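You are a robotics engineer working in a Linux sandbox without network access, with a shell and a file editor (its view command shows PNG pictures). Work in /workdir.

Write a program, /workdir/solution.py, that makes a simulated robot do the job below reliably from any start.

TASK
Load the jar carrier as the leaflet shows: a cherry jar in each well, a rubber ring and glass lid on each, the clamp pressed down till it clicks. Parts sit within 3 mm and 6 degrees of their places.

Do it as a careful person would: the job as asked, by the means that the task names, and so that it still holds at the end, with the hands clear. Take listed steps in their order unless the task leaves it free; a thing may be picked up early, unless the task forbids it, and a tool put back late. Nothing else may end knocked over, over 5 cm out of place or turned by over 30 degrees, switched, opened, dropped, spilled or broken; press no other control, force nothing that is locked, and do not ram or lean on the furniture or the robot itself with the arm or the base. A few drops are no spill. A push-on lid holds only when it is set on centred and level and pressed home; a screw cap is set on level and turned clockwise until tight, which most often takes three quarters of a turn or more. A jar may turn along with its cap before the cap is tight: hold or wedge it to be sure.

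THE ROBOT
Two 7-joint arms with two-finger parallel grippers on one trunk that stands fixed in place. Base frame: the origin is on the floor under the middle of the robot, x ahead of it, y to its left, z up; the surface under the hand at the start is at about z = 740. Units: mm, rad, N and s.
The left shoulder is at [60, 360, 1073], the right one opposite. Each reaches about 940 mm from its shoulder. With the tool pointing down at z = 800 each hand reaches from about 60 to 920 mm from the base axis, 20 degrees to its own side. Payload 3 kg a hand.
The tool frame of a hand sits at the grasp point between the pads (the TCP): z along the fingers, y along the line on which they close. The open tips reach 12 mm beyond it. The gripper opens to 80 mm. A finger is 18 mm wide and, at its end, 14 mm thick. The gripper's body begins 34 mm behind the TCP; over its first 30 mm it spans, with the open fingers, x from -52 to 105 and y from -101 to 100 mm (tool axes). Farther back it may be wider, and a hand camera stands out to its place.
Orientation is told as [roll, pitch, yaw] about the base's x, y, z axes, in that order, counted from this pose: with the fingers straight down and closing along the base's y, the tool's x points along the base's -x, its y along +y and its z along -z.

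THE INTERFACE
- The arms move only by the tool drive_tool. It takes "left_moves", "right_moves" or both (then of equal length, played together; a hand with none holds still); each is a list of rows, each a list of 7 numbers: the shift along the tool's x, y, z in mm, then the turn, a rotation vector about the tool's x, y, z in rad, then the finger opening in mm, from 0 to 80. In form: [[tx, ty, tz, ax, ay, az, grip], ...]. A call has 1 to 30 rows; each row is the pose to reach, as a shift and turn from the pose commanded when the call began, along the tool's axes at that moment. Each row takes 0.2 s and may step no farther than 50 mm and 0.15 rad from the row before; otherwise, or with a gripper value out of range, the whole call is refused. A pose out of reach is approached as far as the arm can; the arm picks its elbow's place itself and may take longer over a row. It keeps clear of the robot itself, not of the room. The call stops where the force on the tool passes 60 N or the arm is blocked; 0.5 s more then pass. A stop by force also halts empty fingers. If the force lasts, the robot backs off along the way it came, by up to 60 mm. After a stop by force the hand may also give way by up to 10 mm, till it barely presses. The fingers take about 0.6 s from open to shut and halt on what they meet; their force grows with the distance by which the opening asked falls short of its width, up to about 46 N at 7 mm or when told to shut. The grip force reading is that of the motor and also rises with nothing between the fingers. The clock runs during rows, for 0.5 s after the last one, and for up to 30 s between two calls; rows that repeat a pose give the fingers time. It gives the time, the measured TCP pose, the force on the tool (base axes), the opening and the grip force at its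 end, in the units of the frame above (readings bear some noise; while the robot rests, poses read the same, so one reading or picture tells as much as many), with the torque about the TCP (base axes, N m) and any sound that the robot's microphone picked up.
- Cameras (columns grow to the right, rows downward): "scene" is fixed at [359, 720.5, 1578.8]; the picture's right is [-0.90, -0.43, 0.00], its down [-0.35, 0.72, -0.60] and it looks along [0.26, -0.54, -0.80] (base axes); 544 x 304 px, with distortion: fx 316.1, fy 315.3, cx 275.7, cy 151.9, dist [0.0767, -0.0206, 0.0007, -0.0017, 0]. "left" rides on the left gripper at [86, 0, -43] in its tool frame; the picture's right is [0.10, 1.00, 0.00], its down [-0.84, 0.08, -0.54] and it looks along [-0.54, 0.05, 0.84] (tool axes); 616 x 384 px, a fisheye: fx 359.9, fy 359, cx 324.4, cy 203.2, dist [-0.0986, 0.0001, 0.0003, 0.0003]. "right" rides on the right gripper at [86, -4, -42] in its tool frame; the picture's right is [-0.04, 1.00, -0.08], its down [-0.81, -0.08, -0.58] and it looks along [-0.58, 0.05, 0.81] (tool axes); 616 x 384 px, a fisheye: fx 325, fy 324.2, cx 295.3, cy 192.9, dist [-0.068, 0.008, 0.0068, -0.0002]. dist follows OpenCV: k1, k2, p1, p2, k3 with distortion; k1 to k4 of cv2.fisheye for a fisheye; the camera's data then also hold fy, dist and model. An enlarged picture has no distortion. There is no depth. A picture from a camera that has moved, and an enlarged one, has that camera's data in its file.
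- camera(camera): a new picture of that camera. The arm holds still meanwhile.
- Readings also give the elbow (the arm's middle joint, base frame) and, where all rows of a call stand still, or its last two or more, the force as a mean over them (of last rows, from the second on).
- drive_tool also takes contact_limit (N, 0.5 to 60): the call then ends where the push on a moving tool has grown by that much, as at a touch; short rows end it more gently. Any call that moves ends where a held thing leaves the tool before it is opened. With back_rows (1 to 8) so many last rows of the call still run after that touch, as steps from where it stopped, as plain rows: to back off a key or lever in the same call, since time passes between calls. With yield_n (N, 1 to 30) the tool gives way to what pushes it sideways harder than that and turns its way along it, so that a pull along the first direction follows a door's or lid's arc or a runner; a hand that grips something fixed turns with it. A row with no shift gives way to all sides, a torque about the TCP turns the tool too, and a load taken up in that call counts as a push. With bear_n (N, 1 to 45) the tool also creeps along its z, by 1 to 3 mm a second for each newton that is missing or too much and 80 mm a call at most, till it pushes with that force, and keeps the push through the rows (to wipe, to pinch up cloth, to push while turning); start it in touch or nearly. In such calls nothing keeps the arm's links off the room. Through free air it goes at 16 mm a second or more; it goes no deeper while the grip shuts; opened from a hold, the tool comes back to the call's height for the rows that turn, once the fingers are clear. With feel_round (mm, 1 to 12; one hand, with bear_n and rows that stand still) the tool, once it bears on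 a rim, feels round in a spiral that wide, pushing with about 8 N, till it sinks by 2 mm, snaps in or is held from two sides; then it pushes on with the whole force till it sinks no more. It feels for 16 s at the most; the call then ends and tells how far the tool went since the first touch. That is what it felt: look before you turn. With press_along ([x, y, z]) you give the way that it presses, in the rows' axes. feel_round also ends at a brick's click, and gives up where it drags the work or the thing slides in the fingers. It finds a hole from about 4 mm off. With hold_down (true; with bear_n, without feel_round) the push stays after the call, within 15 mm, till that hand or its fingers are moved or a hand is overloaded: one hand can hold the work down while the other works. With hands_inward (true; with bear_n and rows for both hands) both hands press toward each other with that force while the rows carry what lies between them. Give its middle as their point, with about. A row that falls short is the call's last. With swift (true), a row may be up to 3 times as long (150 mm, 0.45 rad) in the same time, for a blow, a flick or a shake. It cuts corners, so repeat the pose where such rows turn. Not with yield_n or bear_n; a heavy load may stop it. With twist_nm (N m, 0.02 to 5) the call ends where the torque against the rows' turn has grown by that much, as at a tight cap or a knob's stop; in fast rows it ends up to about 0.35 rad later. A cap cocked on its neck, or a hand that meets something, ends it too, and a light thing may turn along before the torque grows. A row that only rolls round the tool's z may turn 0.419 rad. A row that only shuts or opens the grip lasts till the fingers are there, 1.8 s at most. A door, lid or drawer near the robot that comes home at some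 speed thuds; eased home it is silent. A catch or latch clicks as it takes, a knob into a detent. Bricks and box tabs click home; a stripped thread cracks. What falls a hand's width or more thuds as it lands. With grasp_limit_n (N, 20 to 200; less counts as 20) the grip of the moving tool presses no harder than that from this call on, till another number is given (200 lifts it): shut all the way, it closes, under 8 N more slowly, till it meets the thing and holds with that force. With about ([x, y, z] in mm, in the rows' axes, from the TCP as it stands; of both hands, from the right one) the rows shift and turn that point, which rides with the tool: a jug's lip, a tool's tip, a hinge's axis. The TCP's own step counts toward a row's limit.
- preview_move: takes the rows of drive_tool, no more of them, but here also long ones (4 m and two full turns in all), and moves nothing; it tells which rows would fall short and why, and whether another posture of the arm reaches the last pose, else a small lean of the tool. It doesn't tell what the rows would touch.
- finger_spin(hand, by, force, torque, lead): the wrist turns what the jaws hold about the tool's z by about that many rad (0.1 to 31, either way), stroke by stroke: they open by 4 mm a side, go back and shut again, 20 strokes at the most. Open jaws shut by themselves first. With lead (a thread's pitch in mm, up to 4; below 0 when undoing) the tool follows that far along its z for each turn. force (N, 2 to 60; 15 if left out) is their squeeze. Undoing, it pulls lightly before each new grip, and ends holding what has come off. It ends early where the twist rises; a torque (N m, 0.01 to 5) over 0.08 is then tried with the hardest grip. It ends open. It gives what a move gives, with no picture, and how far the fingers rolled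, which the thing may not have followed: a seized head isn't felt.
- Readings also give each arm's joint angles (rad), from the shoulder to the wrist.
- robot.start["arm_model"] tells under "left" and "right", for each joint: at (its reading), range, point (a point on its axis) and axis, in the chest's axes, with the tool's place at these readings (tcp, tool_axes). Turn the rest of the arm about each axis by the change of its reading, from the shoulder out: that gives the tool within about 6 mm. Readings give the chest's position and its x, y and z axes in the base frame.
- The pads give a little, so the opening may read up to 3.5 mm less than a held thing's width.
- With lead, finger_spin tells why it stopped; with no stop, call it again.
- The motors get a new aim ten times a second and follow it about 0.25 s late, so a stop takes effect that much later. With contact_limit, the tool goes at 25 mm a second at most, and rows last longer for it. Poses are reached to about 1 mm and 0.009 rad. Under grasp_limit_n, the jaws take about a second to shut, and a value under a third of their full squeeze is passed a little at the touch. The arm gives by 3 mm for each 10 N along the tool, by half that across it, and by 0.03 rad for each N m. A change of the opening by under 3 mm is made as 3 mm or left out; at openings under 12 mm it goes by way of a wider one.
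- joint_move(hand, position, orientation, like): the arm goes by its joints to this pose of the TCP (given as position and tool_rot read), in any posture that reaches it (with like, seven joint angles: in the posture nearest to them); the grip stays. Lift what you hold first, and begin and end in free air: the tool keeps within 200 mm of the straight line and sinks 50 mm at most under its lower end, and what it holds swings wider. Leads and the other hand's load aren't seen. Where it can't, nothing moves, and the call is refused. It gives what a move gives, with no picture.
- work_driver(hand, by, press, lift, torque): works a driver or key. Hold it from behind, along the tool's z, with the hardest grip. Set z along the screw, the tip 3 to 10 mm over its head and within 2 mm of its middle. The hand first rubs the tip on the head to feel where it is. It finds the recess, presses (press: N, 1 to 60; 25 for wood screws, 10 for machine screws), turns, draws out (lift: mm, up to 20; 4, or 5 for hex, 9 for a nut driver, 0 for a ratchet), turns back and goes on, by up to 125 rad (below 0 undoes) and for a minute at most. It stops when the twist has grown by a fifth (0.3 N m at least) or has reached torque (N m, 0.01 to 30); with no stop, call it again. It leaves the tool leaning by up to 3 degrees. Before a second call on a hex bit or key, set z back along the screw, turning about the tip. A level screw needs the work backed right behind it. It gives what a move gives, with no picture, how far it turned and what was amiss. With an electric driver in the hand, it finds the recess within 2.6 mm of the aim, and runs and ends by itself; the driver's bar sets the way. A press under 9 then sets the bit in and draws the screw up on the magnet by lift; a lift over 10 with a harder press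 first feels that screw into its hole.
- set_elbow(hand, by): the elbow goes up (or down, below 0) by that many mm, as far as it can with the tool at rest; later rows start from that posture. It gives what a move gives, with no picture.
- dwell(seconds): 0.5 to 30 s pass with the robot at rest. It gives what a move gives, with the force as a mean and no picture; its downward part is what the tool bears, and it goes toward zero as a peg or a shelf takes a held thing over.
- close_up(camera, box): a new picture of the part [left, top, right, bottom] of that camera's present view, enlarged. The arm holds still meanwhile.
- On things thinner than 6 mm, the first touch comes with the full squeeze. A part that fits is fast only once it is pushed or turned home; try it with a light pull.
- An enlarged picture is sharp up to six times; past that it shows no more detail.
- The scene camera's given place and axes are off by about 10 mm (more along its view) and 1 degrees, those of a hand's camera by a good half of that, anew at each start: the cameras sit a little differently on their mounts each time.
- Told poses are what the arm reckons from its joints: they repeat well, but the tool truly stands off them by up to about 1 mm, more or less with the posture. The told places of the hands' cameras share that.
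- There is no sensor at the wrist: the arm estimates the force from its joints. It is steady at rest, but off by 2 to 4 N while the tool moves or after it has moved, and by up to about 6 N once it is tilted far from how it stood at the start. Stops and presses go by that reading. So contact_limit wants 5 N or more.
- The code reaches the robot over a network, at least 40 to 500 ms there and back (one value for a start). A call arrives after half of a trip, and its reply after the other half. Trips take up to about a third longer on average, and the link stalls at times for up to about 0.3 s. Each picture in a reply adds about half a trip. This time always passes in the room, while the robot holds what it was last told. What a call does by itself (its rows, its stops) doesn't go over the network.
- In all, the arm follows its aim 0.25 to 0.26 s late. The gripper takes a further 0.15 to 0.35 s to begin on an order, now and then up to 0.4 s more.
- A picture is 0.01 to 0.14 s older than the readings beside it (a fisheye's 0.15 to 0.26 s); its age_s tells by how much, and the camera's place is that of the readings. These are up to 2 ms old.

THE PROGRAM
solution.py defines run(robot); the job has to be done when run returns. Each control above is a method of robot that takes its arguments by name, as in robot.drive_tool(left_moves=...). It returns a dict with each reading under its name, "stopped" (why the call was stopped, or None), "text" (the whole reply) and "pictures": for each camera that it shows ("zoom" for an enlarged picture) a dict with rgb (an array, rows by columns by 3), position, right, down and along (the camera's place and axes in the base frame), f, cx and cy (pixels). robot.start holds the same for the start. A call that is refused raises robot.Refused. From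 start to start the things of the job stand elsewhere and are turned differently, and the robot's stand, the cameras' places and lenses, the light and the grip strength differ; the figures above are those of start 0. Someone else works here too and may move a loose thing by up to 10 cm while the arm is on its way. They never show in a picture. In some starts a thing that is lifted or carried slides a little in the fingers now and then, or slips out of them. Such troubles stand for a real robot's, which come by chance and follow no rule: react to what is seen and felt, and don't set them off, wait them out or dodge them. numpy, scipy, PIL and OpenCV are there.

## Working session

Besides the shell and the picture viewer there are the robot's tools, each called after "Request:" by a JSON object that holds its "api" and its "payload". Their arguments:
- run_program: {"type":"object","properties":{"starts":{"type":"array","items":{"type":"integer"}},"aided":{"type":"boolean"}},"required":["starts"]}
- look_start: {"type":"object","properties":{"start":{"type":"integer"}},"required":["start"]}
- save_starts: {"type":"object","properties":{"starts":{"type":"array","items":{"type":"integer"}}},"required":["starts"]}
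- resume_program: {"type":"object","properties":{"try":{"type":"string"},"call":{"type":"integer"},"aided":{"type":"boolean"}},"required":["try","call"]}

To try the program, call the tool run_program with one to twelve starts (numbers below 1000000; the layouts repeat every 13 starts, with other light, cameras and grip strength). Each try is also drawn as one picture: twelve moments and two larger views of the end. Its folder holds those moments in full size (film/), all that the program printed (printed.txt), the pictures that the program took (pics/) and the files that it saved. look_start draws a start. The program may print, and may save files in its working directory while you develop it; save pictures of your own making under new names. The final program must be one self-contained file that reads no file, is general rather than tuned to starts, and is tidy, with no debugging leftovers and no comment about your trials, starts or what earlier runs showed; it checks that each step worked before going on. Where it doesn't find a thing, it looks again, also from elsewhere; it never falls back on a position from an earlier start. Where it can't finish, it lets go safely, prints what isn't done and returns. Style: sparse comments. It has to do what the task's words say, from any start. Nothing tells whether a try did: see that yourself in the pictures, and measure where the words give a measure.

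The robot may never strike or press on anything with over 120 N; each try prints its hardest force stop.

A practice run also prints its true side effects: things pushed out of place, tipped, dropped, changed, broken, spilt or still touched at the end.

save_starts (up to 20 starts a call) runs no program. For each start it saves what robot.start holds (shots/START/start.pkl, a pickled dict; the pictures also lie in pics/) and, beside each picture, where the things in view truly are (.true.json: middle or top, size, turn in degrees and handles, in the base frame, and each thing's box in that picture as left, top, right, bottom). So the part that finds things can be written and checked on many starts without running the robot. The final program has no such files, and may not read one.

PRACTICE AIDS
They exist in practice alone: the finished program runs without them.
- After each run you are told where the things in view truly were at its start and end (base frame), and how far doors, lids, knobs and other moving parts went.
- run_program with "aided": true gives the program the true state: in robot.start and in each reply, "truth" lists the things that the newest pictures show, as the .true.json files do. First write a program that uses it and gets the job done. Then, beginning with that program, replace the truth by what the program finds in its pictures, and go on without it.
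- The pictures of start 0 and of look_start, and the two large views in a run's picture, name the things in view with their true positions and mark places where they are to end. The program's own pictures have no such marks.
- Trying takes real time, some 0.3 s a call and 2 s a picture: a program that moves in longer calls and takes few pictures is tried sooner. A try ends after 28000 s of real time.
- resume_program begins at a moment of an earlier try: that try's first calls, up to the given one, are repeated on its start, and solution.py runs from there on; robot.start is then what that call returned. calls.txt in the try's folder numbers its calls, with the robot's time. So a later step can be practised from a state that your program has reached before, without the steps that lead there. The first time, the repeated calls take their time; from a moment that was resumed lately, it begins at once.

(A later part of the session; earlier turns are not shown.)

Request:
{"api": "run_program", "payload": {"starts": [3003,3004,3005,3006,3007,3008,3009,3010,3011,3012,3013,3014]}}

```text
start 3003: the program ran to its end; ended at 771 s after 374 calls; force stops 0; side effects: none; picture: runs/026_start3003/film.png
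truly, at the start (base frame, mm): jar carrier middle [718.0, 199.0, 800.0], turned -82.0 degrees; cherry jar middle [516.0, 208.0, 775.0], turned -97.0 degrees; rubber ring middle [497.0, -17.0, 746.0], turned -39.0 degrees; glass lid middle [758.0, -131.0, 746.0], turned -152.0 degrees; cherry jar middle [557.0, 378.0, 775.0], turned 20.0 degrees; rubber ring middle [867.0, 144.0, 741.0], turned 7.0 degrees; glass lid middle [603.0, -105.0, 746.0], turned 91.0 degrees; cherry jar middle [663.0, 451.0, 775.0], turned -78.0 degrees; rubber ring middle [531.0, -204.0, 741.0], turned 126.0 degrees; glass lid middle [841.0, 70.0, 746.0], turned 96.0 degrees; cherry jar middle [631.0, 551.0, 775.0], turned -97.0 degrees; rubber ring middle [692.0, -260.0, 741.0], turned 86.0 degrees; glass lid middle [789.0, -251.0, 746.0], turned 124.0 degrees; lid clamp middle [902.0, 447.0, 753.0], turned 75.0 degrees; ring stand middle [665.0, 4.0, 751.0], turned -91.0 degrees
truly, at the end (base frame, mm): jar carrier middle [717.0, 200.0, 800.0], turned -82.0 degrees; cherry jar middle [766.0, 163.0, 780.0], turned -119.0 degrees; rubber ring middle [754.0, 249.0, 807.0], turned -15.0 degrees; glass lid middle [679.0, 151.0, 815.0], turned 37.0 degrees; cherry jar middle [755.0, 249.0, 780.0], turned 72.0 degrees; rubber ring middle [766.0, 163.0, 807.0], turned -177.0 degrees; glass lid middle [754.0, 249.0, 815.0], turned 84.0 degrees; cherry jar middle [679.0, 151.0, 780.0], turned 35.0 degrees; rubber ring middle [679.0, 151.0, 807.0], turned -121.0 degrees; glass lid middle [766.0, 162.0, 815.0], turned -166.0 degrees; cherry jar middle [669.0, 238.0, 780.0], turned 166.0 degrees; rubber ring middle [669.0, 238.0, 807.0], turned 79.0 degrees; glass lid middle [669.0, 237.0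, 815.0], turned 133.0 degrees; lid clamp middle [717.0, 200.0, 837.0], turned 98.0 degrees
The carrier is loaded and the clamp has clicked.

start 3004: the program ran to its end; ended at 670 s after 314 calls; force stops 0; side effects: none; picture: runs/026_start3004/film.png
truly, at the start (base frame, mm): jar carrier middle [513.0, 199.0, 804.0], turned -69.0 degrees; cherry jar middle [359.0, 371.0, 778.0], turned 95.0 degrees; rubber ring middle [362.0, -38.0, 742.0], turned -117.0 degrees; glass lid middle [349.0, 177.0, 748.0], turned -72.0 degrees; cherry jar middle [316.0, 470.0, 778.0], turned 139.0 degrees; rubber ring middle [442.0, -109.0, 742.0], turned 60.0 degrees; glass lid middle [561.0, -206.0, 748.0], turned 16.0 degrees; cherry jar middle [687.0, 276.0, 778.0], turned -162.0 degrees; rubber ring middle [751.0, -20.0, 742.0], turned -157.0 degrees; glass lid middle [730.0, -129.0, 748.0], turned -97.0 degrees; cherry jar middle [551.0, 407.0, 778.0], turned -86.0 degrees; rubber ring middle [911.0, -178.0, 742.0], turned -48.0 degrees; glass lid middle [527.0, -117.0, 748.0], turned 68.0 degrees; lid clamp middle [545.0, 551.0, 755.0], turned -88.0 degrees; ring stand middle [531.0, 13.0, 751.0], turned -80.0 degrees; leaflet middle [833.0, 324.0, 870.0], turned -81.0 degrees
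truly, at the end (base frame, mm): jar carrier middle [513.0, 199.0, 804.0], turned -69.0 degrees; cherry jar middle [487.0, 140.0, 783.0], turned -4.0 degrees; rubber ring middle [572.0, 174.0, 812.0], turned -109.0 degrees; glass lid middle [572.0, 174.0, 821.0], turned -95.0 degrees; cherry jar middle [455.0, 225.0, 783.0], turned -34.0 degrees; rubber ring middle [540.0, 257.0, 812.0], turned 36.0 degrees; glass lid middle [455.0, 224.0, 821.0], turned 53.0 degrees; cherry jar middle [572.0, 173.0, 783.0], turned -140.0 degrees; rubber ring middle [488.0, 141.0, 812.0], turned -132.0 degrees; glass lid middle [488.0, 140.0, 821.0], turned -75.0 degrees; cherry jar middle [539.0, 257.0, 783.0], turned 174.0 degrees; rubber ring middle [455.0, 225.0, 812.0], turned -134.0 degrees; glass lid middle [540.0, 257.0, 821.0], turned 89.0 degrees; lid clamp middle [513.0, 199.0, 843.0], turned -159.0 degrees
The carrier is loaded and the clamp has clicked.

start 3005: the program ran to its end; ended at 1050 s after 444 calls; force stops 0; side effects: none; picture: runs/026_start3005/film.png
truly, at the start (base frame, mm): jar carrier middle [575.0, 301.0, 794.0], turned -87.0 degrees; cherry jar middle [339.0, 418.0, 768.0], turned -157.0 degrees; rubber ring middle [543.0, -166.0, 735.0], turned 180.0 degrees; glass lid middle [405.0, 193.0, 740.0], turned -90.0 degrees; cherry jar middle [368.0, 628.0, 768.0], turned -18.0 degrees; rubber ring middle [735.0, -123.0, 735.0], turned -13.0 degrees; glass lid middle [507.0, -104.0, 740.0], turned -170.0 degrees; cherry jar middle [421.0, 474.0, 768.0], turned -52.0 degrees; rubber ring middle [636.0, -184.0, 735.0], turned -131.0 degrees; glass lid middle [660.0, 19.0, 740.0], turned 64.0 degrees; cherry jar middle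 [364.0, 320.0, 768.0], turned 96.0 degrees; rubber ring middle [860.0, -30.0, 735.0], turned -24.0 degrees; glass lid middle [501.0, -15.0, 740.0], turned 19.0 degrees; lid clamp middle [558.0, 540.0, 747.0], turned -78.0 degrees; leaflet middle [862.0, 306.0, 856.0], turned -85.0 degrees; ring stand middle [527.0, 103.0, 744.0], turned -71.0 degrees
truly, at the end (base frame, mm): jar carrier middle [575.0, 301.0, 794.0], turned -87.0 degrees; cherry jar middle [535.0, 255.0, 773.0], turned 25.0 degrees; rubber ring middle [535.0, 255.0, 801.0], turned -180.0 degrees; glass lid middle [621.0, 259.0, 809.0], turned -136.0 degrees; cherry jar middle [530.0, 341.0, 773.0], turned 29.0 degrees; rubber ring middle [616.0, 346.0, 801.0], turned -106.0 degrees; glass lid middle [530.0, 340.0, 809.0], turned 178.0 degrees; cherry jar middle [617.0, 346.0, 773.0], turned -154.0 degrees; rubber ring middle [530.0, 341.0, 801.0], turned -144.0 degrees; glass lid middle [616.0, 347.0, 809.0], turned 6.0 degrees; cherry jar middle [622.0, 260.0, 773.0], turned 54.0 degrees; rubber ring middle [622.0, 259.0, 801.0], turned -153.0 degrees; glass lid middle [534.0, 255.0, 809.0], turned 52.0 degrees; lid clamp middle [575.0, 301.0, 831.0], turned 3.0 degrees
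Setback: the jar is not where it was
Setback: the ring is not in the fingers
Setback: the clamp is not in the fingers
The carrier is loaded and the clamp has clicked.

start 3006: the program ran to its end; ended at 674 s after 337 calls; force stops 0; side effects: none; picture: runs/026_start3006/film.png
truly, at the start (base frame, mm): jar carrier middle [622.0, 296.0, 793.0], turned 1.0 degrees; cherry jar middle [433.0, 382.0, 767.0], turned -132.0 degrees; rubber ring middle [415.0, 301.0, 732.0], turned -146.0 degrees; glass lid middle [458.0, -17.0, 737.0], turned -6.0 degrees; cherry jar middle [470.0, 518.0, 767.0], turned -109.0 degrees; rubber ring middle [767.0, -5.0, 732.0], turned -26.0 degrees; glass lid middle [386.0, 13.0, 737.0], turned 13.0 degrees; cherry jar middle [429.0, 681.0, 767.0], turned 25.0 degrees; rubber ring middle [505.0, -186.0, 732.0], turned 78.0 degrees; glass lid middle [542.0, 1.0, 737.0], turned -145.0 degrees; cherry jar middle [524.0, 704.0, 767.0], turned -164.0 degrees; rubber ring middle [402.0, 205.0, 732.0], turned 146.0 degrees; glass lid middle [623.0, -58.0, 737.0], turned 135.0 degrees; lid clamp middle [696.0, 575.0, 745.0], turned 106.0 degrees; ring stand middle [554.0, 115.0, 741.0], turned 97.0 degrees
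truly, at the end (base frame, mm): jar carrier middle [623.0, 296.0, 793.0], turned 1.0 degrees; cherry jar middle [669.0, 252.0, 772.0], turned -71.0 degrees; rubber ring middle [669.0, 252.0, 800.0], turned -158.0 degrees; glass lid middle [667.0, 339.0, 809.0], turned -5.0 degrees; cherry jar middle [666.0, 340.0, 772.0], turned 140.0 degrees; rubber ring middle [579.0, 250.0, 800.0], turned -28.0 degrees; glass lid middle [578.0, 339.0, 809.0], turned 14.0 degrees; cherry jar middle [578.0, 339.0, 772.0], turned -34.0 degrees; rubber ring middle [578.0, 339.0, 800.0], turned 64.0 degrees; glass lid middle [669.0, 251.0, 809.0], turned -173.0 degrees; cherry jar middle [579.0, 250.0, 772.0], turned -43.0 degrees; rubber ring middle [666.0, 340.0, 800.0], turned 28.0 degrees; glass lid middle [578.0, 250.0, 809.0], turned 137.0 degrees; lid clamp middle [623.0, 296.0, 831.0], turned 91.0 degrees
Setback: the jar is not in the fingers
The carrier is loaded and the clamp has clicked.

start 3007: the program ran to its end; ended at 760 s after 374 calls; force stops 0; side effects: none; picture: runs/026_start3007/film.png
truly, at the start (base frame, mm): jar carrier middle [516.0, 239.0, 803.0], turned -83.0 degrees; cherry jar middle [321.0, 365.0, 778.0], turned 159.0 degrees; rubber ring middle [548.0, -60.0, 743.0], turned -13.0 degrees; glass lid middle [389.0, 111.0, 749.0], turned 60.0 degrees; cherry jar middle [388.0, 441.0, 778.0], turned 7.0 degrees; rubber ring middle [860.0, -22.0, 743.0], turned 64.0 degrees; glass lid middle [544.0, -166.0, 749.0], turned -144.0 degrees; cherry jar middle [322.0, 578.0, 778.0], turned -3.0 degrees; rubber ring middle [669.0, -104.0, 743.0], turned 138.0 degrees; glass lid middle [454.0, -41.0, 749.0], turned 157.0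 degrees; cherry jar middle [657.0, 438.0, 778.0], turned -21.0 degrees; rubber ring middle [330.0, 220.0, 743.0], turned 68.0 degrees; glass lid middle [715.0, 82.0, 749.0], turned -162.0 degrees; lid clamp middle [481.0, 581.0, 756.0], turned 172.0 degrees; ring stand middle [519.0, 53.0, 752.0], turned 101.0 degrees
truly, at the end (base frame, mm): jar carrier middle [516.0, 239.0, 803.0], turned -83.0 degrees; cherry jar middle [566.0, 202.0, 783.0], turned 166.0 degrees; rubber ring middle [556.0, 289.0, 810.0], turned -50.0 degrees; glass lid middle [566.0, 203.0, 819.0], turned 67.0 degrees; cherry jar middle [555.0, 289.0, 783.0], turned -90.0 degrees; rubber ring middle [467.0, 277.0, 810.0], turned 33.0 degrees; glass lid middle [467.0, 277.0, 819.0], turned -136.0 degrees; cherry jar middle [467.0, 278.0, 783.0], turned -86.0 degrees; rubber ring middle [479.0, 189.0, 810.0], turned 160.0 degrees; glass lid middle [479.0, 188.0, 819.0], turned -136.0 degrees; cherry jar middle [479.0, 189.0, 783.0], turned 106.0 degrees; rubber ring middle [566.0, 202.0, 810.0], turned 41.0 degrees; glass lid middle [556.0, 289.0, 819.0], turned 176.0 degrees; lid clamp middle [516.0, 239.0, 841.0], turned 97.0 degrees
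Setback: the ring is not in the fingers
The carrier is loaded and the clamp has clicked.

start 3008: the program ran to its end; ended at 980 s after 414 calls; force stops 0; side effects: none; picture: runs/026_start3008/film.png
truly, at the start (base frame, mm): jar carrier middle [582.0, 362.0, 810.0], turned -99.0 degrees; cherry jar middle [408.0, 399.0, 783.0], turned -3.0 degrees; rubber ring middle [347.0, 42.0, 746.0], turned 42.0 degrees; glass lid middle [391.0, 252.0, 752.0], turned 117.0 degrees; cherry jar middle [295.0, 561.0, 783.0], turned 158.0 degrees; rubber ring middle [480.0, -204.0, 746.0], turned -49.0 degrees; glass lid middle [462.0, -78.0, 752.0], turned -90.0 degrees; cherry jar middle [424.0, 510.0, 783.0], turned -33.0 degrees; rubber ring middle [577.0, 24.0, 746.0], turned 66.0 degrees; glass lid middle [554.0, -101.0, 752.0], turned -45.0 degrees; cherry jar middle [363.0, 661.0, 783.0], turned -67.0 degrees; rubber ring middle [764.0, 124.0, 747.0], turned 102.0 degrees; glass lid middle [688.0, 23.0, 752.0], turned 98.0 degrees; lid clamp middle [534.0, 697.0, 760.0], turned 89.0 degrees; leaflet middle [849.0, 425.0, 880.0], turned -81.0 degrees; ring stand middle [534.0, 166.0, 757.0], turned -72.0 degrees
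truly, at the end (base frame, mm): jar carrier middle [582.0, 362.0, 810.0], turned -99.0 degrees; cherry jar middle [636.0, 401.0, 788.0], turned 33.0 degrees; rubber ring middle [544.0, 416.0, 818.0], turned -30.0 degrees; glass lid middle [636.0, 402.0, 827.0], turned 94.0 degrees; cherry jar middle [544.0, 416.0, 788.0], turned -121.0 degrees; rubber ring middle [530.0, 323.0, 818.0], turned 117.0 degrees; glass lid middle [543.0, 417.0, 827.0], turned -58.0 degrees; cherry jar middle [622.0, 309.0, 788.0], turned -19.0 degrees; rubber ring middle [622.0, 309.0, 818.0], turned 44.0 degrees; glass lid middle [530.0, 323.0, 827.0], turned 51.0 degrees; cherry jar middle [530.0, 323.0, 788.0], turned -1.0 degrees; rubber ring middle [636.0, 402.0, 818.0], turned 79.0 degrees; glass lid middle [621.0, 309.0, 827.0], turned 89.0 degrees; lid clamp middle [582.0, 362.0, 850.0], turned 82.0 degrees
Setback: the ring is not in the fingers
Setback: the ring is not in the fingers
Setback: the spot is not free
Setback: the spot is not free
Setback: the spot is not free
Setback: the spot is not free
The carrier is loaded and the clamp has clicked.

start 3009: the program ran to its end; ended at 709 s after 339 calls; force stops 0; side effects: none; picture: runs/026_start3009/film.png
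truly, at the start (base frame, mm): jar carrier middle [499.0, 311.0, 805.0], turned -94.0 degrees; cherry jar middle [439.0, 473.0, 779.0], turned -155.0 degrees; rubber ring middle [390.0, -10.0, 744.0], turned -179.0 degrees; glass lid middle [340.0, 242.0, 750.0], turned -23.0 degrees; cherry jar middle [287.0, 571.0, 779.0], turned 30.0 degrees; rubber ring middle [694.0, 160.0, 744.0], turned -149.0 degrees; glass lid middle [450.0, -144.0, 750.0], turned 105.0 degrees; cherry jar middle [375.0, 579.0, 779.0], turned 101.0 degrees; rubber ring middle [761.0, 91.0, 744.0], turned 88.0 degrees; glass lid middle [506.0, 0.0, 750.0], turned -139.0 degrees; cherry jar middle [323.0, 351.0, 779.0], turned 82.0 degrees; rubber ring middle [650.0, 433.0, 744.0], turned -148.0 degrees; glass lid middle [615.0, 0.0, 750.0], turned -58.0 degrees; lid clamp middle [603.0, 575.0, 757.0], turned -68.0 degrees; ring stand middle [506.0, 112.0, 753.0], turned -74.0 degrees; leaflet middle [839.0, 363.0, 867.0], turned -78.0 degrees
truly, at the end (base frame, mm): jar carrier middle [499.0, 311.0, 805.0], turned -94.0 degrees; cherry jar middle [547.0, 354.0, 784.0], turned -129.0 degrees; rubber ring middle [458.0, 359.0, 813.0], turned 123.0 degrees; glass lid middle [547.0, 354.0, 821.0], turned -28.0 degrees; cherry jar middle [451.0, 269.0, 784.0], turned 85.0 degrees; rubber ring middle [541.0, 264.0, 813.0], turned -152.0 degrees; glass lid middle [451.0, 269.0, 821.0], turned 99.0 degrees; cherry jar middle [458.0, 359.0, 784.0], turned -159.0 degrees; rubber ring middle [451.0, 268.0, 813.0], turned 84.0 degrees; glass lid middle [541.0, 264.0, 821.0], turned -174.0 degrees; cherry jar middle [541.0, 264.0, 784.0], turned -26.0 degrees; rubber ring middle [547.0, 354.0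, 813.0], turned -136.0 degrees; glass lid middle [458.0, 359.0, 821.0], turned -63.0 degrees; lid clamp middle [499.0, 311.0, 844.0], turned -94.0 degrees
Setback: the jar is not where it was
The carrier is loaded and the clamp has clicked.

start 3010: the program ran to its end; ended at 761 s after 338 calls; force stops 0; side effects: none; picture: runs/026_start3010/film.png
truly, at the start (base frame, mm): jar carrier middle [686.0, 149.0, 796.0], turned -99.0 degrees; cherry jar middle [511.0, 238.0, 769.0], turned -55.0 degrees; rubber ring middle [826.0, -25.0, 732.0], turned 172.0 degrees; glass lid middle [665.0, -276.0, 738.0], turned -23.0 degrees; cherry jar middle [522.0, 376.0, 769.0], turned 118.0 degrees; rubber ring middle [760.0, -110.0, 732.0], turned -80.0 degrees; glass lid middle [482.0, -119.0, 738.0], turned -64.0 degrees; cherry jar middle [636.0, 355.0, 769.0], turned -84.0 degrees; rubber ring middle [717.0, -206.0, 732.0], turned -141.0 degrees; glass lid middle [656.0, -116.0, 738.0], turned -106.0 degrees; cherry jar middle [555.0, 508.0, 769.0], turned 40.0 degrees; rubber ring middle [842.0, -197.0, 732.0], turned -126.0 degrees; glass lid middle [568.0, -239.0, 738.0], turned 99.0 degrees; lid clamp middle [889.0, 432.0, 745.0], turned 2.0 degrees; ring stand middle [630.0, -11.0, 742.0], turned -94.0 degrees; leaflet middle [983.0, 56.0, 862.0], turned -91.0 degrees
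truly, at the end (base frame, mm): jar carrier middle [686.0, 148.0, 796.0], turned -99.0 degrees; cherry jar middle [741.0, 188.0, 774.0], turned -64.0 degrees; rubber ring middle [741.0, 188.0, 804.0], turned 155.0 degrees; glass lid middle [631.0, 109.0, 813.0], turned 14.0 degrees; cherry jar middle [646.0, 203.0, 774.0], turned -161.0 degrees; rubber ring middle [725.0, 94.0, 804.0], turned -104.0 degrees; glass lid middle [725.0, 94.0, 813.0], turned -88.0 degrees; cherry jar middle [726.0, 94.0, 774.0], turned -169.0 degrees; rubber ring middle [646.0, 203.0, 804.0], turned 17.0 degrees; glass lid middle [741.0, 188.0, 813.0], turned -100.0 degrees; cherry jar middle [632.0, 110.0, 774.0], turned 106.0 degrees; rubber ring middle [632.0, 110.0, 804.0], turned -123.0 degrees; glass lid middle [645.0, 202.0, 813.0], turned -45.0 degrees; lid clamp middle [686.0, 148.0, 836.0], turned 81.0 degrees
The carrier is loaded and the clamp has clicked.

start 3011: the program ran to its end; ended at 730 s after 340 calls; force stops 0; side effects: none; picture: runs/026_start3011/film.png
truly, at the start (base frame, mm): jar carrier middle [532.0, 331.0, 792.0], turned -78.0 degrees; cherry jar middle [451.0, 765.0, 768.0], turned 62.0 degrees; rubber ring middle [573.0, 76.0, 736.0], turned -147.0 degrees; glass lid middle [448.0, 27.0, 741.0], turned -92.0 degrees; cherry jar middle [354.0, 325.0, 768.0], turned -151.0 degrees; rubber ring middle [720.0, 294.0, 736.0], turned 101.0 degrees; glass lid middle [468.0, -80.0, 741.0], turned 169.0 degrees; cherry jar middle [442.0, 595.0, 768.0], turned -101.0 degrees; rubber ring middle [625.0, -68.0, 736.0], turned -27.0 degrees; glass lid middle [676.0, -1.0, 741.0], turned 6.0 degrees; cherry jar middle [401.0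, 504.0, 768.0], turned 77.0 degrees; rubber ring middle [861.0, 37.0, 736.0], turned 24.0 degrees; glass lid middle [657.0, 75.0, 741.0], turned 134.0 degrees; lid clamp middle [638.0, 549.0, 747.0], turned -41.0 degrees; ring stand middle [517.0, 171.0, 746.0], turned -82.0 degrees
truly, at the end (base frame, mm): jar carrier middle [533.0, 332.0, 792.0], turned -77.0 degrees; cherry jar middle [483.0, 362.0, 773.0], turned 60.0 degrees; rubber ring middle [564.0, 381.0, 799.0], turned 151.0 degrees; glass lid middle [563.0, 380.0, 806.0], turned -79.0 degrees; cherry jar middle [582.0, 301.0, 773.0], turned -169.0 degrees; rubber ring middle [582.0, 301.0, 799.0], turned 70.0 degrees; glass lid middle [484.0, 361.0, 806.0], turned 167.0 degrees; cherry jar middle [501.0, 283.0, 773.0], turned -15.0 degrees; rubber ring middle [501.0, 283.0, 799.0], turned -5.0 degrees; glass lid middle [501.0, 283.0, 806.0], turned 50.0 degrees; cherry jar middle [564.0, 381.0, 773.0], turned -16.0 degrees; rubber ring middle [484.0, 361.0, 799.0], turned 120.0 degrees; glass lid middle [582.0, 301.0, 806.0], turned 116.0 degrees; lid clamp middle [533.0, 332.0, 827.0], turned -77.0 degrees
Setback: the jar is not where it was
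The carrier is loaded and the clamp has clicked.

start 3012: the program ran to its end; ended at 1461 s after 611 calls; force stops 0; side effects: none; picture: runs/026_start3012/film.png
truly, at the start (base frame, mm): jar carrier middle [741.0, 218.0, 803.0], turned -88.0 degrees; cherry jar middle [502.0, 355.0, 777.0], turned -80.0 degrees; rubber ring middle [504.0, 248.0, 743.0], turned 36.0 degrees; glass lid middle [575.0, -96.0, 748.0], turned -59.0 degrees; cherry jar middle [460.0, 527.0, 777.0], turned -77.0 degrees; rubber ring middle [517.0, 165.0, 743.0], turned -152.0 degrees; glass lid middle [544.0, -167.0, 748.0], turned -168.0 degrees; cherry jar middle [573.0, 440.0, 777.0], turned -20.0 degrees; rubber ring middle [849.0, -212.0, 743.0], turned 18.0 degrees; glass lid middle [683.0, -274.0, 748.0], turned -86.0 degrees; cherry jar middle [634.0, 601.0, 777.0], turned -106.0 degrees; rubber ring middle [859.0, 10.0, 743.0], turned -174.0 degrees; glass lid middle [687.0, -99.0, 748.0], turned -96.0 degrees; lid clamp middle [755.0, 476.0, 755.0], turned -77.0 degrees; ring stand middle [655.0, 3.0, 752.0], turned -88.0 degrees
truly, at the end (base frame, mm): jar carrier middle [741.0, 218.0, 803.0], turned -88.0 degrees; cherry jar middle [783.0, 265.0, 782.0], turned -92.0 degrees; rubber ring middle [784.0, 265.0, 810.0], turned 22.0 degrees; glass lid middle [784.0, 265.0, 819.0], turned -72.0 degrees; cherry jar middle [695.0, 260.0, 782.0], turned -165.0 degrees; rubber ring middle [788.0, 176.0, 810.0], turned -164.0 degrees; glass lid middle [699.0, 173.0, 819.0], turned 31.0 degrees; cherry jar middle [787.0, 175.0, 782.0], turned 42.0 degrees; rubber ring middle [695.0, 261.0, 810.0], turned -9.0 degrees; glass lid middle [599.0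, 120.0, 748.0], turned -57.0 degrees; cherry jar middle [699.0, 173.0, 782.0], turned 18.0 degrees; rubber ring middle [699.0, 173.0, 810.0], turned -134.0 degrees; glass lid middle [788.0, 175.0, 819.0], turned -34.0 degrees; lid clamp middle [755.0, 476.0, 755.0], turned -77.0 degrees
Setback: no hand can get at the lid
Setback: the lid did not go home
Setback: the lid did not go home
Setback: the lid did not go home
Setback: the lid did not go home
Setback: the lid did not go home
Stopped after too many setbacks. Not loaded: 2 x lid, 1 x clamp.

start 3013: the program ran to its end; ended at 751 s after 361 calls; force stops 0; side effects: none; picture: runs/026_start3013/film.png
truly, at the start (base frame, mm): jar carrier middle [750.0, 64.0, 808.0], turned -19.0 degrees; cherry jar middle [809.0, 411.0, 783.0], turned -154.0 degrees; rubber ring middle [499.0, -152.0, 749.0], turned 55.0 degrees; glass lid middle [564.0, -196.0, 754.0], turned 157.0 degrees; cherry jar middle [569.0, 189.0, 783.0], turned -13.0 degrees; rubber ring middle [600.0, -405.0, 749.0], turned 44.0 degrees; glass lid middle [449.0, -251.0, 754.0], turned -15.0 degrees; cherry jar middle [558.0, 105.0, 783.0], turned -129.0 degrees; rubber ring middle [734.0, -430.0, 749.0], turned -63.0 degrees; glass lid middle [555.0, 34.0, 754.0], turned -126.0 degrees; cherry jar middle [712.0, 220.0, 783.0], turned -23.0 degrees; rubber ring middle [831.0, -354.0, 749.0], turned -108.0 degrees; glass lid middle [848.0, -175.0, 754.0], turned -3.0 degrees; lid clamp middle [813.0, 264.0, 761.0], turned -102.0 degrees; ring stand middle [605.0, -77.0, 758.0], turned -100.0 degrees
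truly, at the end (base frame, mm): jar carrier middle [751.0, 64.0, 808.0], turned -19.0 degrees; cherry jar middle [695.0, 37.0, 788.0], turned -127.0 degrees; rubber ring middle [806.0, 92.0, 816.0], turned 125.0 degrees; glass lid middle [778.0, 8.0, 824.0], turned -43.0 degrees; cherry jar middle [723.0, 119.0, 788.0], turned 65.0 degrees; rubber ring middle [723.0, 119.0, 815.0], turned -157.0 degrees; glass lid middle [695.0, 37.0, 824.0], turned -49.0 degrees; cherry jar middle [778.0, 8.0, 788.0], turned 167.0 degrees; rubber ring middle [695.0, 38.0, 816.0], turned -172.0 degrees; glass lid middle [806.0, 92.0, 824.0], turned -115.0 degrees; cherry jar middle [806.0, 92.0, 788.0], turned -41.0 degrees; rubber ring middle [778.0, 8.0, 816.0], turned -111.0 degrees; glass lid middle [722.0, 119.0, 824.0], turned -27.0 degrees; lid clamp middle [751.0, 64.0, 845.0], turned -109.0 degrees
Setback: the lid is not where it was
The carrier is loaded and the clamp has clicked.

start 3014: the program ran to its end; ended at 805 s after 369 calls; force stops 0; side effects: none; picture: runs/026_start3014/film.png
truly, at the start (base frame, mm): jar carrier middle [668.0, 145.0, 812.0], turned -77.0 degrees; cherry jar middle [462.0, 360.0, 786.0], turned -145.0 degrees; rubber ring middle [678.0, -269.0, 751.0], turned 142.0 degrees; glass lid middle [502.0, 105.0, 757.0], turned -51.0 degrees; cherry jar middle [463.0, 246.0, 786.0], turned -40.0 degrees; rubber ring middle [667.0, -143.0, 751.0], turned -116.0 degrees; glass lid middle [433.0, -178.0, 757.0], turned -80.0 degrees; cherry jar middle [577.0, 324.0, 786.0], turned 75.0 degrees; rubber ring middle [846.0, -130.0, 751.0], turned 114.0 degrees; glass lid middle [549.0, -160.0, 757.0], turned -39.0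 degrees; cherry jar middle [505.0, 481.0, 786.0], turned 51.0 degrees; rubber ring middle [829.0, -219.0, 751.0], turned 167.0 degrees; glass lid middle [499.0, -341.0, 757.0], turned 134.0 degrees; lid clamp middle [674.0, 490.0, 764.0], turned 23.0 degrees; ring stand middle [520.0, -22.0, 760.0], turned -101.0 degrees
truly, at the end (base frame, mm): jar carrier middle [668.0, 145.0, 812.0], turned -77.0 degrees; cherry jar middle [635.0, 91.0, 791.0], turned -27.0 degrees; rubber ring middle [615.0, 179.0, 819.0], turned -85.0 degrees; glass lid middle [722.0, 112.0, 828.0], turned -83.0 degrees; cherry jar middle [701.0, 199.0, 791.0], turned -131.0 degrees; rubber ring middle [723.0, 112.0, 819.0], turned -41.0 degrees; glass lid middle [635.0, 90.0, 828.0], turned -141.0 degrees; cherry jar middle [722.0, 111.0, 791.0], turned 74.0 degrees; rubber ring middle [701.0, 199.0, 819.0], turned 120.0 degrees; glass lid middle [701.0, 199.0, 828.0], turned -96.0 degrees; cherry jar middle [615.0, 179.0, 791.0], turned -10.0 degrees; rubber ring middle [635.0, 91.0, 819.0], turned -165.0 degrees; glass lid middle [615.0, 179.0, 828.0], turned 145.0 degrees; lid clamp middle [668.0, 145.0, 850.0], turned 14.0 degrees
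Setback: the lid is not where it was
The carrier is loaded and the clamp has clicked.
```

```bash
cd /workdir; ls runs | tail -20; cat runs/026_start3012/printed.txt; echo; cat runs/026_start3008/printed.txt; ls runs/026_start3012/pics | wc -l
```

```text
023_start120
023_start121
023_start123
023_start124
024_start10
024_start9
025_start10
025_start9
026_start3003
026_start3004
026_start3005
026_start3006
026_start3007
026_start3008
026_start3009
026_start3010
026_start3011
026_start3012
026_start3013
026_start3014
Setback: no hand can get at the lid
Setback: the lid did not go home
Setback: the lid did not go home
Setback: the lid did not go home
Setback: the lid did not go home
Setback: the lid did not go home
Stopped after too many setbacks. Not loaded: 2 x lid, 1 x clamp.

Setback: the ring is not in the fingers
Setback: the ring is not in the fingers
Setback: the spot is not free
Setback: the spot is not free
Setback: the spot is not free
Setback: the spot is not free
The carrier is loaded and the clamp has clicked.
330
```

```bash
cd /workdir; sed -n 1,420p dev/main.py
```

```text
"""Loads the jar carrier: a jar in each well, a ring and a lid on each jar, then the clamp."""
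import contextlib
import copy
import itertools
import re
import warnings
from collections import namedtuple

import cv2
import numpy as np
from scipy.spatial import Delaunay
from scipy.spatial.transform import Rotation

# Geometry

UP = np.array([0.0, 0.0, 1.0])
FLAT = np.array([1.0, 1.0, 0.0])
QUARTER = np.pi / 2


def turn(vector):
    return Rotation.from_rotvec(vector).as_matrix()


def unit(angle):
    return np.stack([np.cos(angle), np.sin(angle), np.zeros_like(angle)], -1)


def wrap(angle, period=2 * np.pi):
    return (angle + period / 2) % period - period / 2


def gap(a, b):
    return np.linalg.norm((a - b) * FLAT, axis=-1)


def tool_axes(roll=0.0, pitch=0.0, yaw=0.0):
    return Rotation.from_euler("xyz", [roll, pitch, yaw]).as_matrix() * [-1, 1, -1]


class Pose:
    def __init__(self, p, R=np.eye(3)):
        self.p, self.R = np.array(p, float), R

    def __call__(self, points):
        return points @ self.R.T + self.p

    def __matmul__(self, other):
        return Pose(self(other.p), self.R @ other.R)

    def inverse(self):
        return Pose(-self.p @ self.R, self.R.T)

    def shifted(self, shift):
        return Pose(self.p + shift, self.R)

    def raised(self, height):
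        return self.shifted(height * UP)

    def levelled(self, level):
        return self.raised(level - self.p[2])

    def spun(self, angle):
        return Pose(self.p, self.R @ turn(angle * UP))

    def nudged(self, change):
        return self @ Pose(change[:3], turn(change[3:]))

    def rotvec(self):
        return Rotation.from_matrix(self.R).as_rotvec()

    def tilt(self):
        return np.arccos(min(1.0, abs(self.R[2, 2])))

    def yaw(self):
        return np.arctan2(self.R[1, 0], self.R[0, 0])

    def near(self, other, distance, angle):
        step = self.inverse() @ other
        return np.linalg.norm(step.p) < distance and np.linalg.norm(step.rotvec()) < angle


# The parts, in mm from the middle of their foot, for a carrier 200 mm across

RED = np.array([1.0, -0.7, -0.3], np.float32)
GREY = np.array([-1.0, 0.3, 0.7], np.float32)
ANY = np.zeros(3)
WELLS = 61.8 * unit((np.arange(4) + 0.5) * QUARTER)
RING_WALL = 25.3


def circle(eye, r, z, colour=ANY, side=0, centre=0.0, count=90):
    """Edge points as place, outward normal and colour inside; side 1 keeps the half facing the eye."""
    out = unit(np.arange(count) * 2 * np.pi / count)
    points = r * out + z * UP + centre
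    facing = np.sum((eye - points) * out, 1)
    return np.c_[points, out, np.tile(colour, (count, 1))][side * facing >= 0]


def jar_edges(eye):
    return [circle(eye, 28, 62), circle(eye, 28, 55, side=1), circle(eye, 22.3, 62, side=1)]


def ring_edges(eye, foot=0):
    return [circle(eye, 28, foot, RED, 1), circle(eye, 28, foot + 2.7, RED, -1),
            circle(eye, 22.6, foot + 2.7, -RED, 1), circle(eye, 22.6, foot, -RED, -1)]


def ringed_jar_edges(eye):
    return [circle(eye, 28, 55, side=1), *ring_edges(eye, 62)]


def lid_edges(eye):
    return [circle(eye, 27.8, 13.8, count=140), circle(eye, 27.8, 0.2, side=1)]


def clamp_edges(eye):
    edges = [circle(eye, 66.9, 3, count=120), circle(eye, 56.7, 3, count=120), circle(eye, 13.75, 28, count=60)]
    for spoke in unit(np.arange(4) * QUARTER):
        for out in (np.cross(UP, spoke), np.cross(spoke, UP)):
            edges += [np.r_[r * spoke + 3.75 * out + 3 * UP, out, ANY] for r in range(22, 55, 2)]
    return edges


def plate_edges(eye):
    return [circle(eye, 99.1, 5, GREY, count=300)]


def carrier_edges(eye):
    edges = plate_edges(eye)
    for well in WELLS:
        edges += [circle(eye, 28.6, 18, centre=well, count=60), circle(eye, 26.9, 5, ANY, -1, well, 40),
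                  circle(eye, 30.5, 5, ANY, 1, well, 40)]
    return edges


def hoops(r, *heights):
    return np.vstack([r * unit(np.arange(0, 2 * np.pi, min(8 / r, 1))) + z * UP for z in heights])


# Colour at that height on the inside radii and not on the outside ones, with the least telling contrast.
Look = namedtuple("Look", "height colour inside outside contrast")


class Kind:
    """seat: height of its foot when loaded; entry: where it starts to engage; tips, width: the grip."""

    def __init__(self, name, edges, body, look, seat=0.0, entry=0.0, tips=0.0, width=0.0, fourfold=False):
        self.name, self.edges, self.body, self.look = name, edges, np.vstack(body), look
        self.seat, self.entry, self.tips, self.width, self.fourfold = seat, entry, tips, width, fourfold
        self.radius, _, self.height = self.body.max(0)


class Part:
    def __init__(self, kind, pose):
        self.kind, self.pose = kind, pose


JAR = Kind("jar", jar_edges, [hoops(28, 0, 20, 40, 62), hoops(21, 71.5)],
           Look(62, RED, [0], [25.5], 0.25), seat=5, entry=18, tips=46, width=55)
RING = Kind("ring", ring_edges, [hoops(28, 0, 3)],
            Look(2, RED, [25.5], [16, 35], 0.04), seat=67, entry=76.5, tips=1, width=5.5)
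LID = Kind("lid", lid_edges, [hoops(28, 0, 14), hoops(14, 14)],
           Look(14, GREY, [8, 20], [38], 0.06), seat=70, entry=76.5, tips=2, width=55)
CLAMP = Kind("clamp", clamp_edges, [hoops(67, 0, 3), hoops(14, 28)],
             Look(22, GREY, [4], [27], 0.25), seat=84, entry=122.5, tips=4, width=28, fourfold=True)
POST = np.vstack([hoops(8, *range(4, 85, 10)), hoops(4, 93, 103, 113, 123)])
CARRIER = Kind("carrier", carrier_edges, [hoops(100, 5), POST, *(hoops(31, 18) + well for well in WELLS)],
               Look(5, GREY, [35, 88], [114], 0.08), fourfold=True)
LEAFLET = np.array([(x, y, 290 - 2.76 * abs(x - 105)) for x in range(0, 211, 5) for y in range(-240, 241, 16)
                    if x <= 105 or abs(y) == 240])


# Vision

CELL = 2.5
POINTS_ALIKE = 10  # so many neighbouring edge points count as one measurement
NEAR, WIDE = (4, 2, 1.2, 1.2), (10, 5, 2.5, 1.2)
Fit = namedtuple("Fit", "pose scale quality")


def camera_pose(picture):
    axes = np.array([picture["right"], picture["down"], picture["along"]]).T
    return Pose(picture["position"], Rotation.from_matrix(axes).as_matrix())


def project(lens, camera, points):
    x, y, z = np.moveaxis((points - camera.p) @ camera.R, -1, 0)
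    if lens.get("model") == "fisheye":
        r = np.hypot(x, y) + 1e-9
        angle = np.arctan2(r, z)
        bent = angle * (1 + sum(k * angle ** (2 * i + 2) for i, k in enumerate(lens["dist"])))
        k = np.where(angle < 1.0, bent, 9.0) / r
    else:
        k = 1 / np.maximum(z, 1e-3)
    return np.stack([lens["cx"] + lens["f"] * k * x, lens["cy"] + lens.get("fy", lens["f"]) * k * y], -1)


class View:
    def __init__(self, arm, picture):
        self.arm, self.picture = arm, picture
        self.tool = camera_pose(picture) @ arm.told_mount.inverse()
        self.log = np.log(cv2.GaussianBlur(np.asarray(picture["rgb"], np.float32), (0, 0), 1.0) + 12)

    def camera(self):
        return self.tool @ self.arm.mount

    def project(self, points):
        return project(self.picture, self.camera(), points)

    def sample(self, uv):
        uv = np.clip(uv, -9, 9999).astype(np.float32)
        return cv2.remap(self.log, uv[..., 0], uv[..., 1], cv2.INTER_LINEAR, borderValue=(np.nan,) * 3)

    def colours(self, points):
        return self.sample(self.project(points))

    def without(self, bodies):
        """The same view with the outlines of these point sets blanked out."""
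        mask = np.zeros(self.log.shape[:2], np.uint8)
        for points in bodies:
            uv = self.project(points)
            uv /= np.maximum(1, np.abs(uv).max(1, keepdims=True) / 20000)
            cv2.fillPoly(mask, [cv2.convexHull(uv.astype(np.int32))], 1)
        view = copy.copy(self)
        view.log = np.where(mask[..., None], np.float32("nan"), self.log)
        return view


def trace(view, shape, pose, scale, reach):
    """Looks for each edge point within reach mm of where the pose puts it."""
    eye = view.camera().p
    edges = np.vstack(shape(pose.inverse()(eye) / scale))
    points, out = pose(edges[:, :3] * scale), edges[:, 3:6] @ pose.R.T
    uv = view.project(points)
    along = view.project(points + np.cross(pose.R[:, 2], out) * 0.1) - uv
    normal = along[:, ::-1] * [1, -1] / (np.linalg.norm(along, axis=1, keepdims=True) + 1e-9)
    normal *= np.sign(np.sum(normal * (view.project(points + out * 0.1) - uv), 1))[:, None]
    per_mm = view.picture["f"] / np.linalg.norm(points.mean(0) - eye)
    n = max(3, int(reach * per_mm))
    steps = np.arange(-n - 2, n + 3)
    line = uv[:, None] + steps[:, None] * normal[:, None]
    across = normal[:, None, ::-1] * [1, -1]
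    profile = sum(view.sample(line + k * across) for k in (-2, 0, 2)) / 3
    slope = profile[:, :-2] - profile[:, 2:]
    signed = np.einsum("nkc,nc->nk", slope, edges[:, 6:])
    response = np.where(edges[:, 6:].any(1)[:, None], signed, np.linalg.norm(slope, axis=2) / 2)
    seen = np.isfinite(response[:, n - 1:n + 4]).all(1)
    response = np.nan_to_num(response)
    best = np.argmax(response[:, 1:-1] * np.exp(-(steps[2:-2] / n) ** 2), 1) + 1
    a, b, c = (response[np.arange(len(best)), best + k] for k in (-1, 0, 1))
    offset = best - n - 1 + np.clip((c - a) / (2 * np.maximum(2 * b - a - c, 1e-6)), -1, 1)
    strong = seen & (b > 0.02)
    expected = max(seen.sum(), min(len(seen) / 4, 80))
    return edges[strong, :3], (uv + offset[:, None] * normal)[strong], normal[strong] / per_mm, expected


def fit(views, shape, pose, scale, spread, reaches, seeds=None):
    """Fits a shape to the edges in the views. spread tells how far x, y, z, the two tilts, the yaw,
    the scale and the six figures of the camera's mount may be off. The quality is the share of
    edge points that agree in the worst view."""
    spread = np.pad(np.array(spread, float), (0, 13 - len(spread)))
    free = np.diag(spread)[spread > 0]
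    arm, mount = views[0].arm, views[0].arm.mount

    def state(values):
        change = values @ free
        arm.mount = mount.nudged(change[7:])
        return pose.nudged(change[:6]), scale + change[6]

    def errors(values):
        at, size = state(values)
        return [np.sum((view.project(at(model * size)) - uv) * normal, 1)
                for view, (model, uv, normal, _) in zip(views, traces)]

    values = np.zeros(len(free))
    for step, reach in enumerate(reaches):
        if seeds and step == 0:
            traces = [trace(view, shape, seed, scale, 1.2) for view, seed in zip(views, seeds)]
        else:
            traces = [trace(view, shape, *state(values), reach) for view in views]
        error = np.concatenate(errors(values))
        slopes = np.array([np.concatenate(errors(values + d / 1000)) - error for d in np.eye(len(free))]) * 1000
        error -= values @ slopes
        for _ in range(15):
            weighted = slopes / ((reach / 6) ** 2 + (error + values @ slopes) ** 2) / POINTS_ALIKE
            values = -np.linalg.solve(weighted @ slopes.T + np.eye(len(free)), weighted @ error)
    quality = min(np.sum(np.abs(error) < 0.45) / found[3] for error, found in zip(errors(values), traces))
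    return Fit(*state(values), quality)


def fits(view, shape, guesses, scale, spread, reaches=NEAR):
    return [fit([view], shape, guess, scale, spread, reaches) for guess in guesses]


def best(candidates):
    return max(candidates, key=lambda found: found.quality, default=Fit(None, 1.0, 0.0))


def grid(centre, half_x, half_y):
    x, y = np.mgrid[-half_x:half_x:CELL, -half_y:half_y:CELL]
    return np.stack([x, y, 0 * x], -1) + centre


def likeness(view, kind, ground, scale):
    """How much each cell looks like the middle of a part, going by the colours all round it."""
    look = kind.look
    top = view.colours(ground + look.height * scale * UP) @ look.colour
    full = cv2.GaussianBlur(top, (9, 9), 4) if kind is JAR else cv2.dilate(top, None) if kind is RING else top
    bare = cv2.erode(top, None) if kind is JAR else top
    pad, (rows, cols) = 60, top.shape
    full, bare = (np.pad(image + 0 * top, pad, constant_values=np.nan) for image in (full, bare))

    def at(image, offset):
        i, j = pad + np.round(offset[:2] * scale / CELL).astype(int)
        return image[i:i + rows, j:j + cols]

    contrast = [np.min([at(full, r * u) for r in look.inside], 0) - np.max([at(bare, r * u) for r in look.outside], 0)
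                for u in unit(np.arange(16) * np.pi / 8)]
    return np.where(np.isnan(contrast).sum(0) > 2, np.nan, np.maximum(np.sort(contrast, 0)[3], 0))


def sightings(views, kind, ground, scale):
    """Likely places of a kind of part, best first, as the views agree on them."""
    maps = np.array([likeness(view, kind, ground, scale) for view in views])
    slack = cv2.getStructuringElement(cv2.MORPH_ELLIPSE, (9, 9) if len(views) > 1 else (1, 1))
    total = sum(cv2.GaussianBlur(cv2.dilate(np.nan_to_num(m), slack), (0, 0), 2.5) for m in maps)
    score = total / (cv2.GaussianBlur(np.isfinite(maps).sum(0).astype(np.float32), (0, 0), 8) + 0.5)
    while score.max() > (kind.look.contrast if len(views) > 1 else 0):
        place = ground[np.unravel_index(score.argmax(), score.shape)]
        yield place
        score[gap(ground, place) < 45] = 0


def search(view, kind, guess, scale, heights=(0,), depth=1.2, tilt=0.0, count=1):
    """Fits of a part that lies within some 40 mm of the guess, at about one of the heights above it."""
    guesses = []
    for level in (guess.raised(height) for height in heights):
        places = sightings([view], kind, grid(level.p, *[kind.radius + 55] * 2), scale)
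        guesses += [Pose(place, guess.R).spun(spin) for place in (level.p, *itertools.islice(places, count))
                    for spin in (np.arange(-3, 3) * QUARTER / 6 if kind.fourfold else [0.0])]
    spread = (10, 10, depth, tilt, tilt, 0.3 * kind.fourfold)
    return [found for reaches in (WIDE, NEAR) for found in fits(view, kind.edges, guesses, scale, spread, reaches)]


def roughness(views, ground):
    """From 0 for bare table to 1 for cells in which most views show an edge."""
    maps = []
    for view in views:
        top = cv2.GaussianBlur(view.colours(ground + 6 * UP) @ np.float32([[1, 3], [0, -3], [0, 0]]), (5, 5), 1.0)
        slope = np.linalg.norm(np.dstack(np.gradient(top, axis=(0, 1))), axis=2)
        maps.append(cv2.dilate(np.nan_to_num(slope), None) + 0 * slope)
    return np.clip((np.nan_to_num(np.nanmedian(maps, 0), nan=1) - 0.025) / 0.025, 0, 1)


def find_leaflet(views, ground, carrier):
    """The middle of the leaflet's front edge: a pale strip with table before and beside it."""
    wood = np.abs(gap(ground, carrier) - 150) < 30
    maps = [view.colours(ground) @ GREY for view in views]
    pale = np.nanmin([m - np.nanmedian(m[wood]) for m in maps if np.isfinite(m[wood]).mean() > 0.2], 0)
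    pale = np.nan_to_num(np.clip(pale / 0.25, 0, 1), nan=0.5)
    patch, found = grid(0, 290, 290), []
    for heading in np.arange(-0.7, 0.7, 0.025):
        back, side = patch @ unit(heading), np.abs(patch @ unit(heading + QUARTER))
        zones = [(0 < back) & (back < 25) & (side < 190), (-25 < back) & (back < 0) & (side < 190),
                 (0 < back) & (back < 50) & (side > 235) & (side < 270)]
        kernel = sum(weight * zone / zone.sum() for weight, zone in zip((1.5, -1, -0.5), zones))
        score = cv2.filter2D(pale, -1, kernel, borderType=cv2.BORDER_REPLICATE)
        score[(ground - carrier) @ unit(heading) < 60] = -np.inf
        found.append((score.max(), Pose(ground[np.unravel_index(score.argmax(), score.shape)]).spun(heading)))
    return max(found, key=lambda entry: entry[0])[1]


# Arms

class Setback(Exception):
    """A step did not work; the job looks again and retries."""


# A held part: the tool's pose in the part's frame.
Hold = namedtuple("Hold", "kind grip scale")
TIP = 12.0
SLIDE = 18.0  # how far a part may slide down in the fingers
ALOFT = 1100.0
HAND = [((-24, -102, -64), (24, 102, -34)), ((-33, -104, -105), (33, 104, -64)), ((-54, -18, -110), (0, 18, -42)),
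        ((0, -20, -105), (107, 20, -28)), ((-60, -60, -290), (60, 60, -105))]


def finger_boxes(opening):
    return [np.sort([(-9, sign * opening / 2, back), (9, sign * (opening / 2 + thickness), front)], 0)
            for sign in (-1, 1) for thickness, back, front in ((15, -10, TIP), (22, -22, -10), (30, -34, -22))]


def corners(box):
    return np.array(list(itertools.product(*np.transpose(box))), float)


HAND_CORNERS = np.vstack([corners(box) for box in HAND])


class Arm:
    def __init__(self, robot, side, rest, lookouts):
        start = robot.start
        self.robot, self.side, self.sign = robot, side, 1 if side == "left" else -1
        self.shoulder = start["chest position"] + np.array(start["arm_model"][side]["point"][1]) @ start["chest axes"]
        self.rest, self.lookouts = Pose((*rest, ALOFT), tool_axes()), lookouts
        self.read(start)
        self.aim, self.opening = self.pose, 80.0
        self.hold, self.released, self.clicked = None, None, False
        self.lens = start["pictures"][side]
        self.told_mount = self.mount = self.pose.inverse() @ camera_pose(self.lens)

    def read(self, reply):
        self.reply = reply
        self.pose = Pose(reply[self.side + "_position"], tool_axes(*reply[self.side + "_tool_rot"]))
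        self.width = reply[self.side + "_grip_width"]

    def bearing(self, pose):
        x, y, _ = pose.p - self.shoulder
        return np.arctan2(y, x)
```

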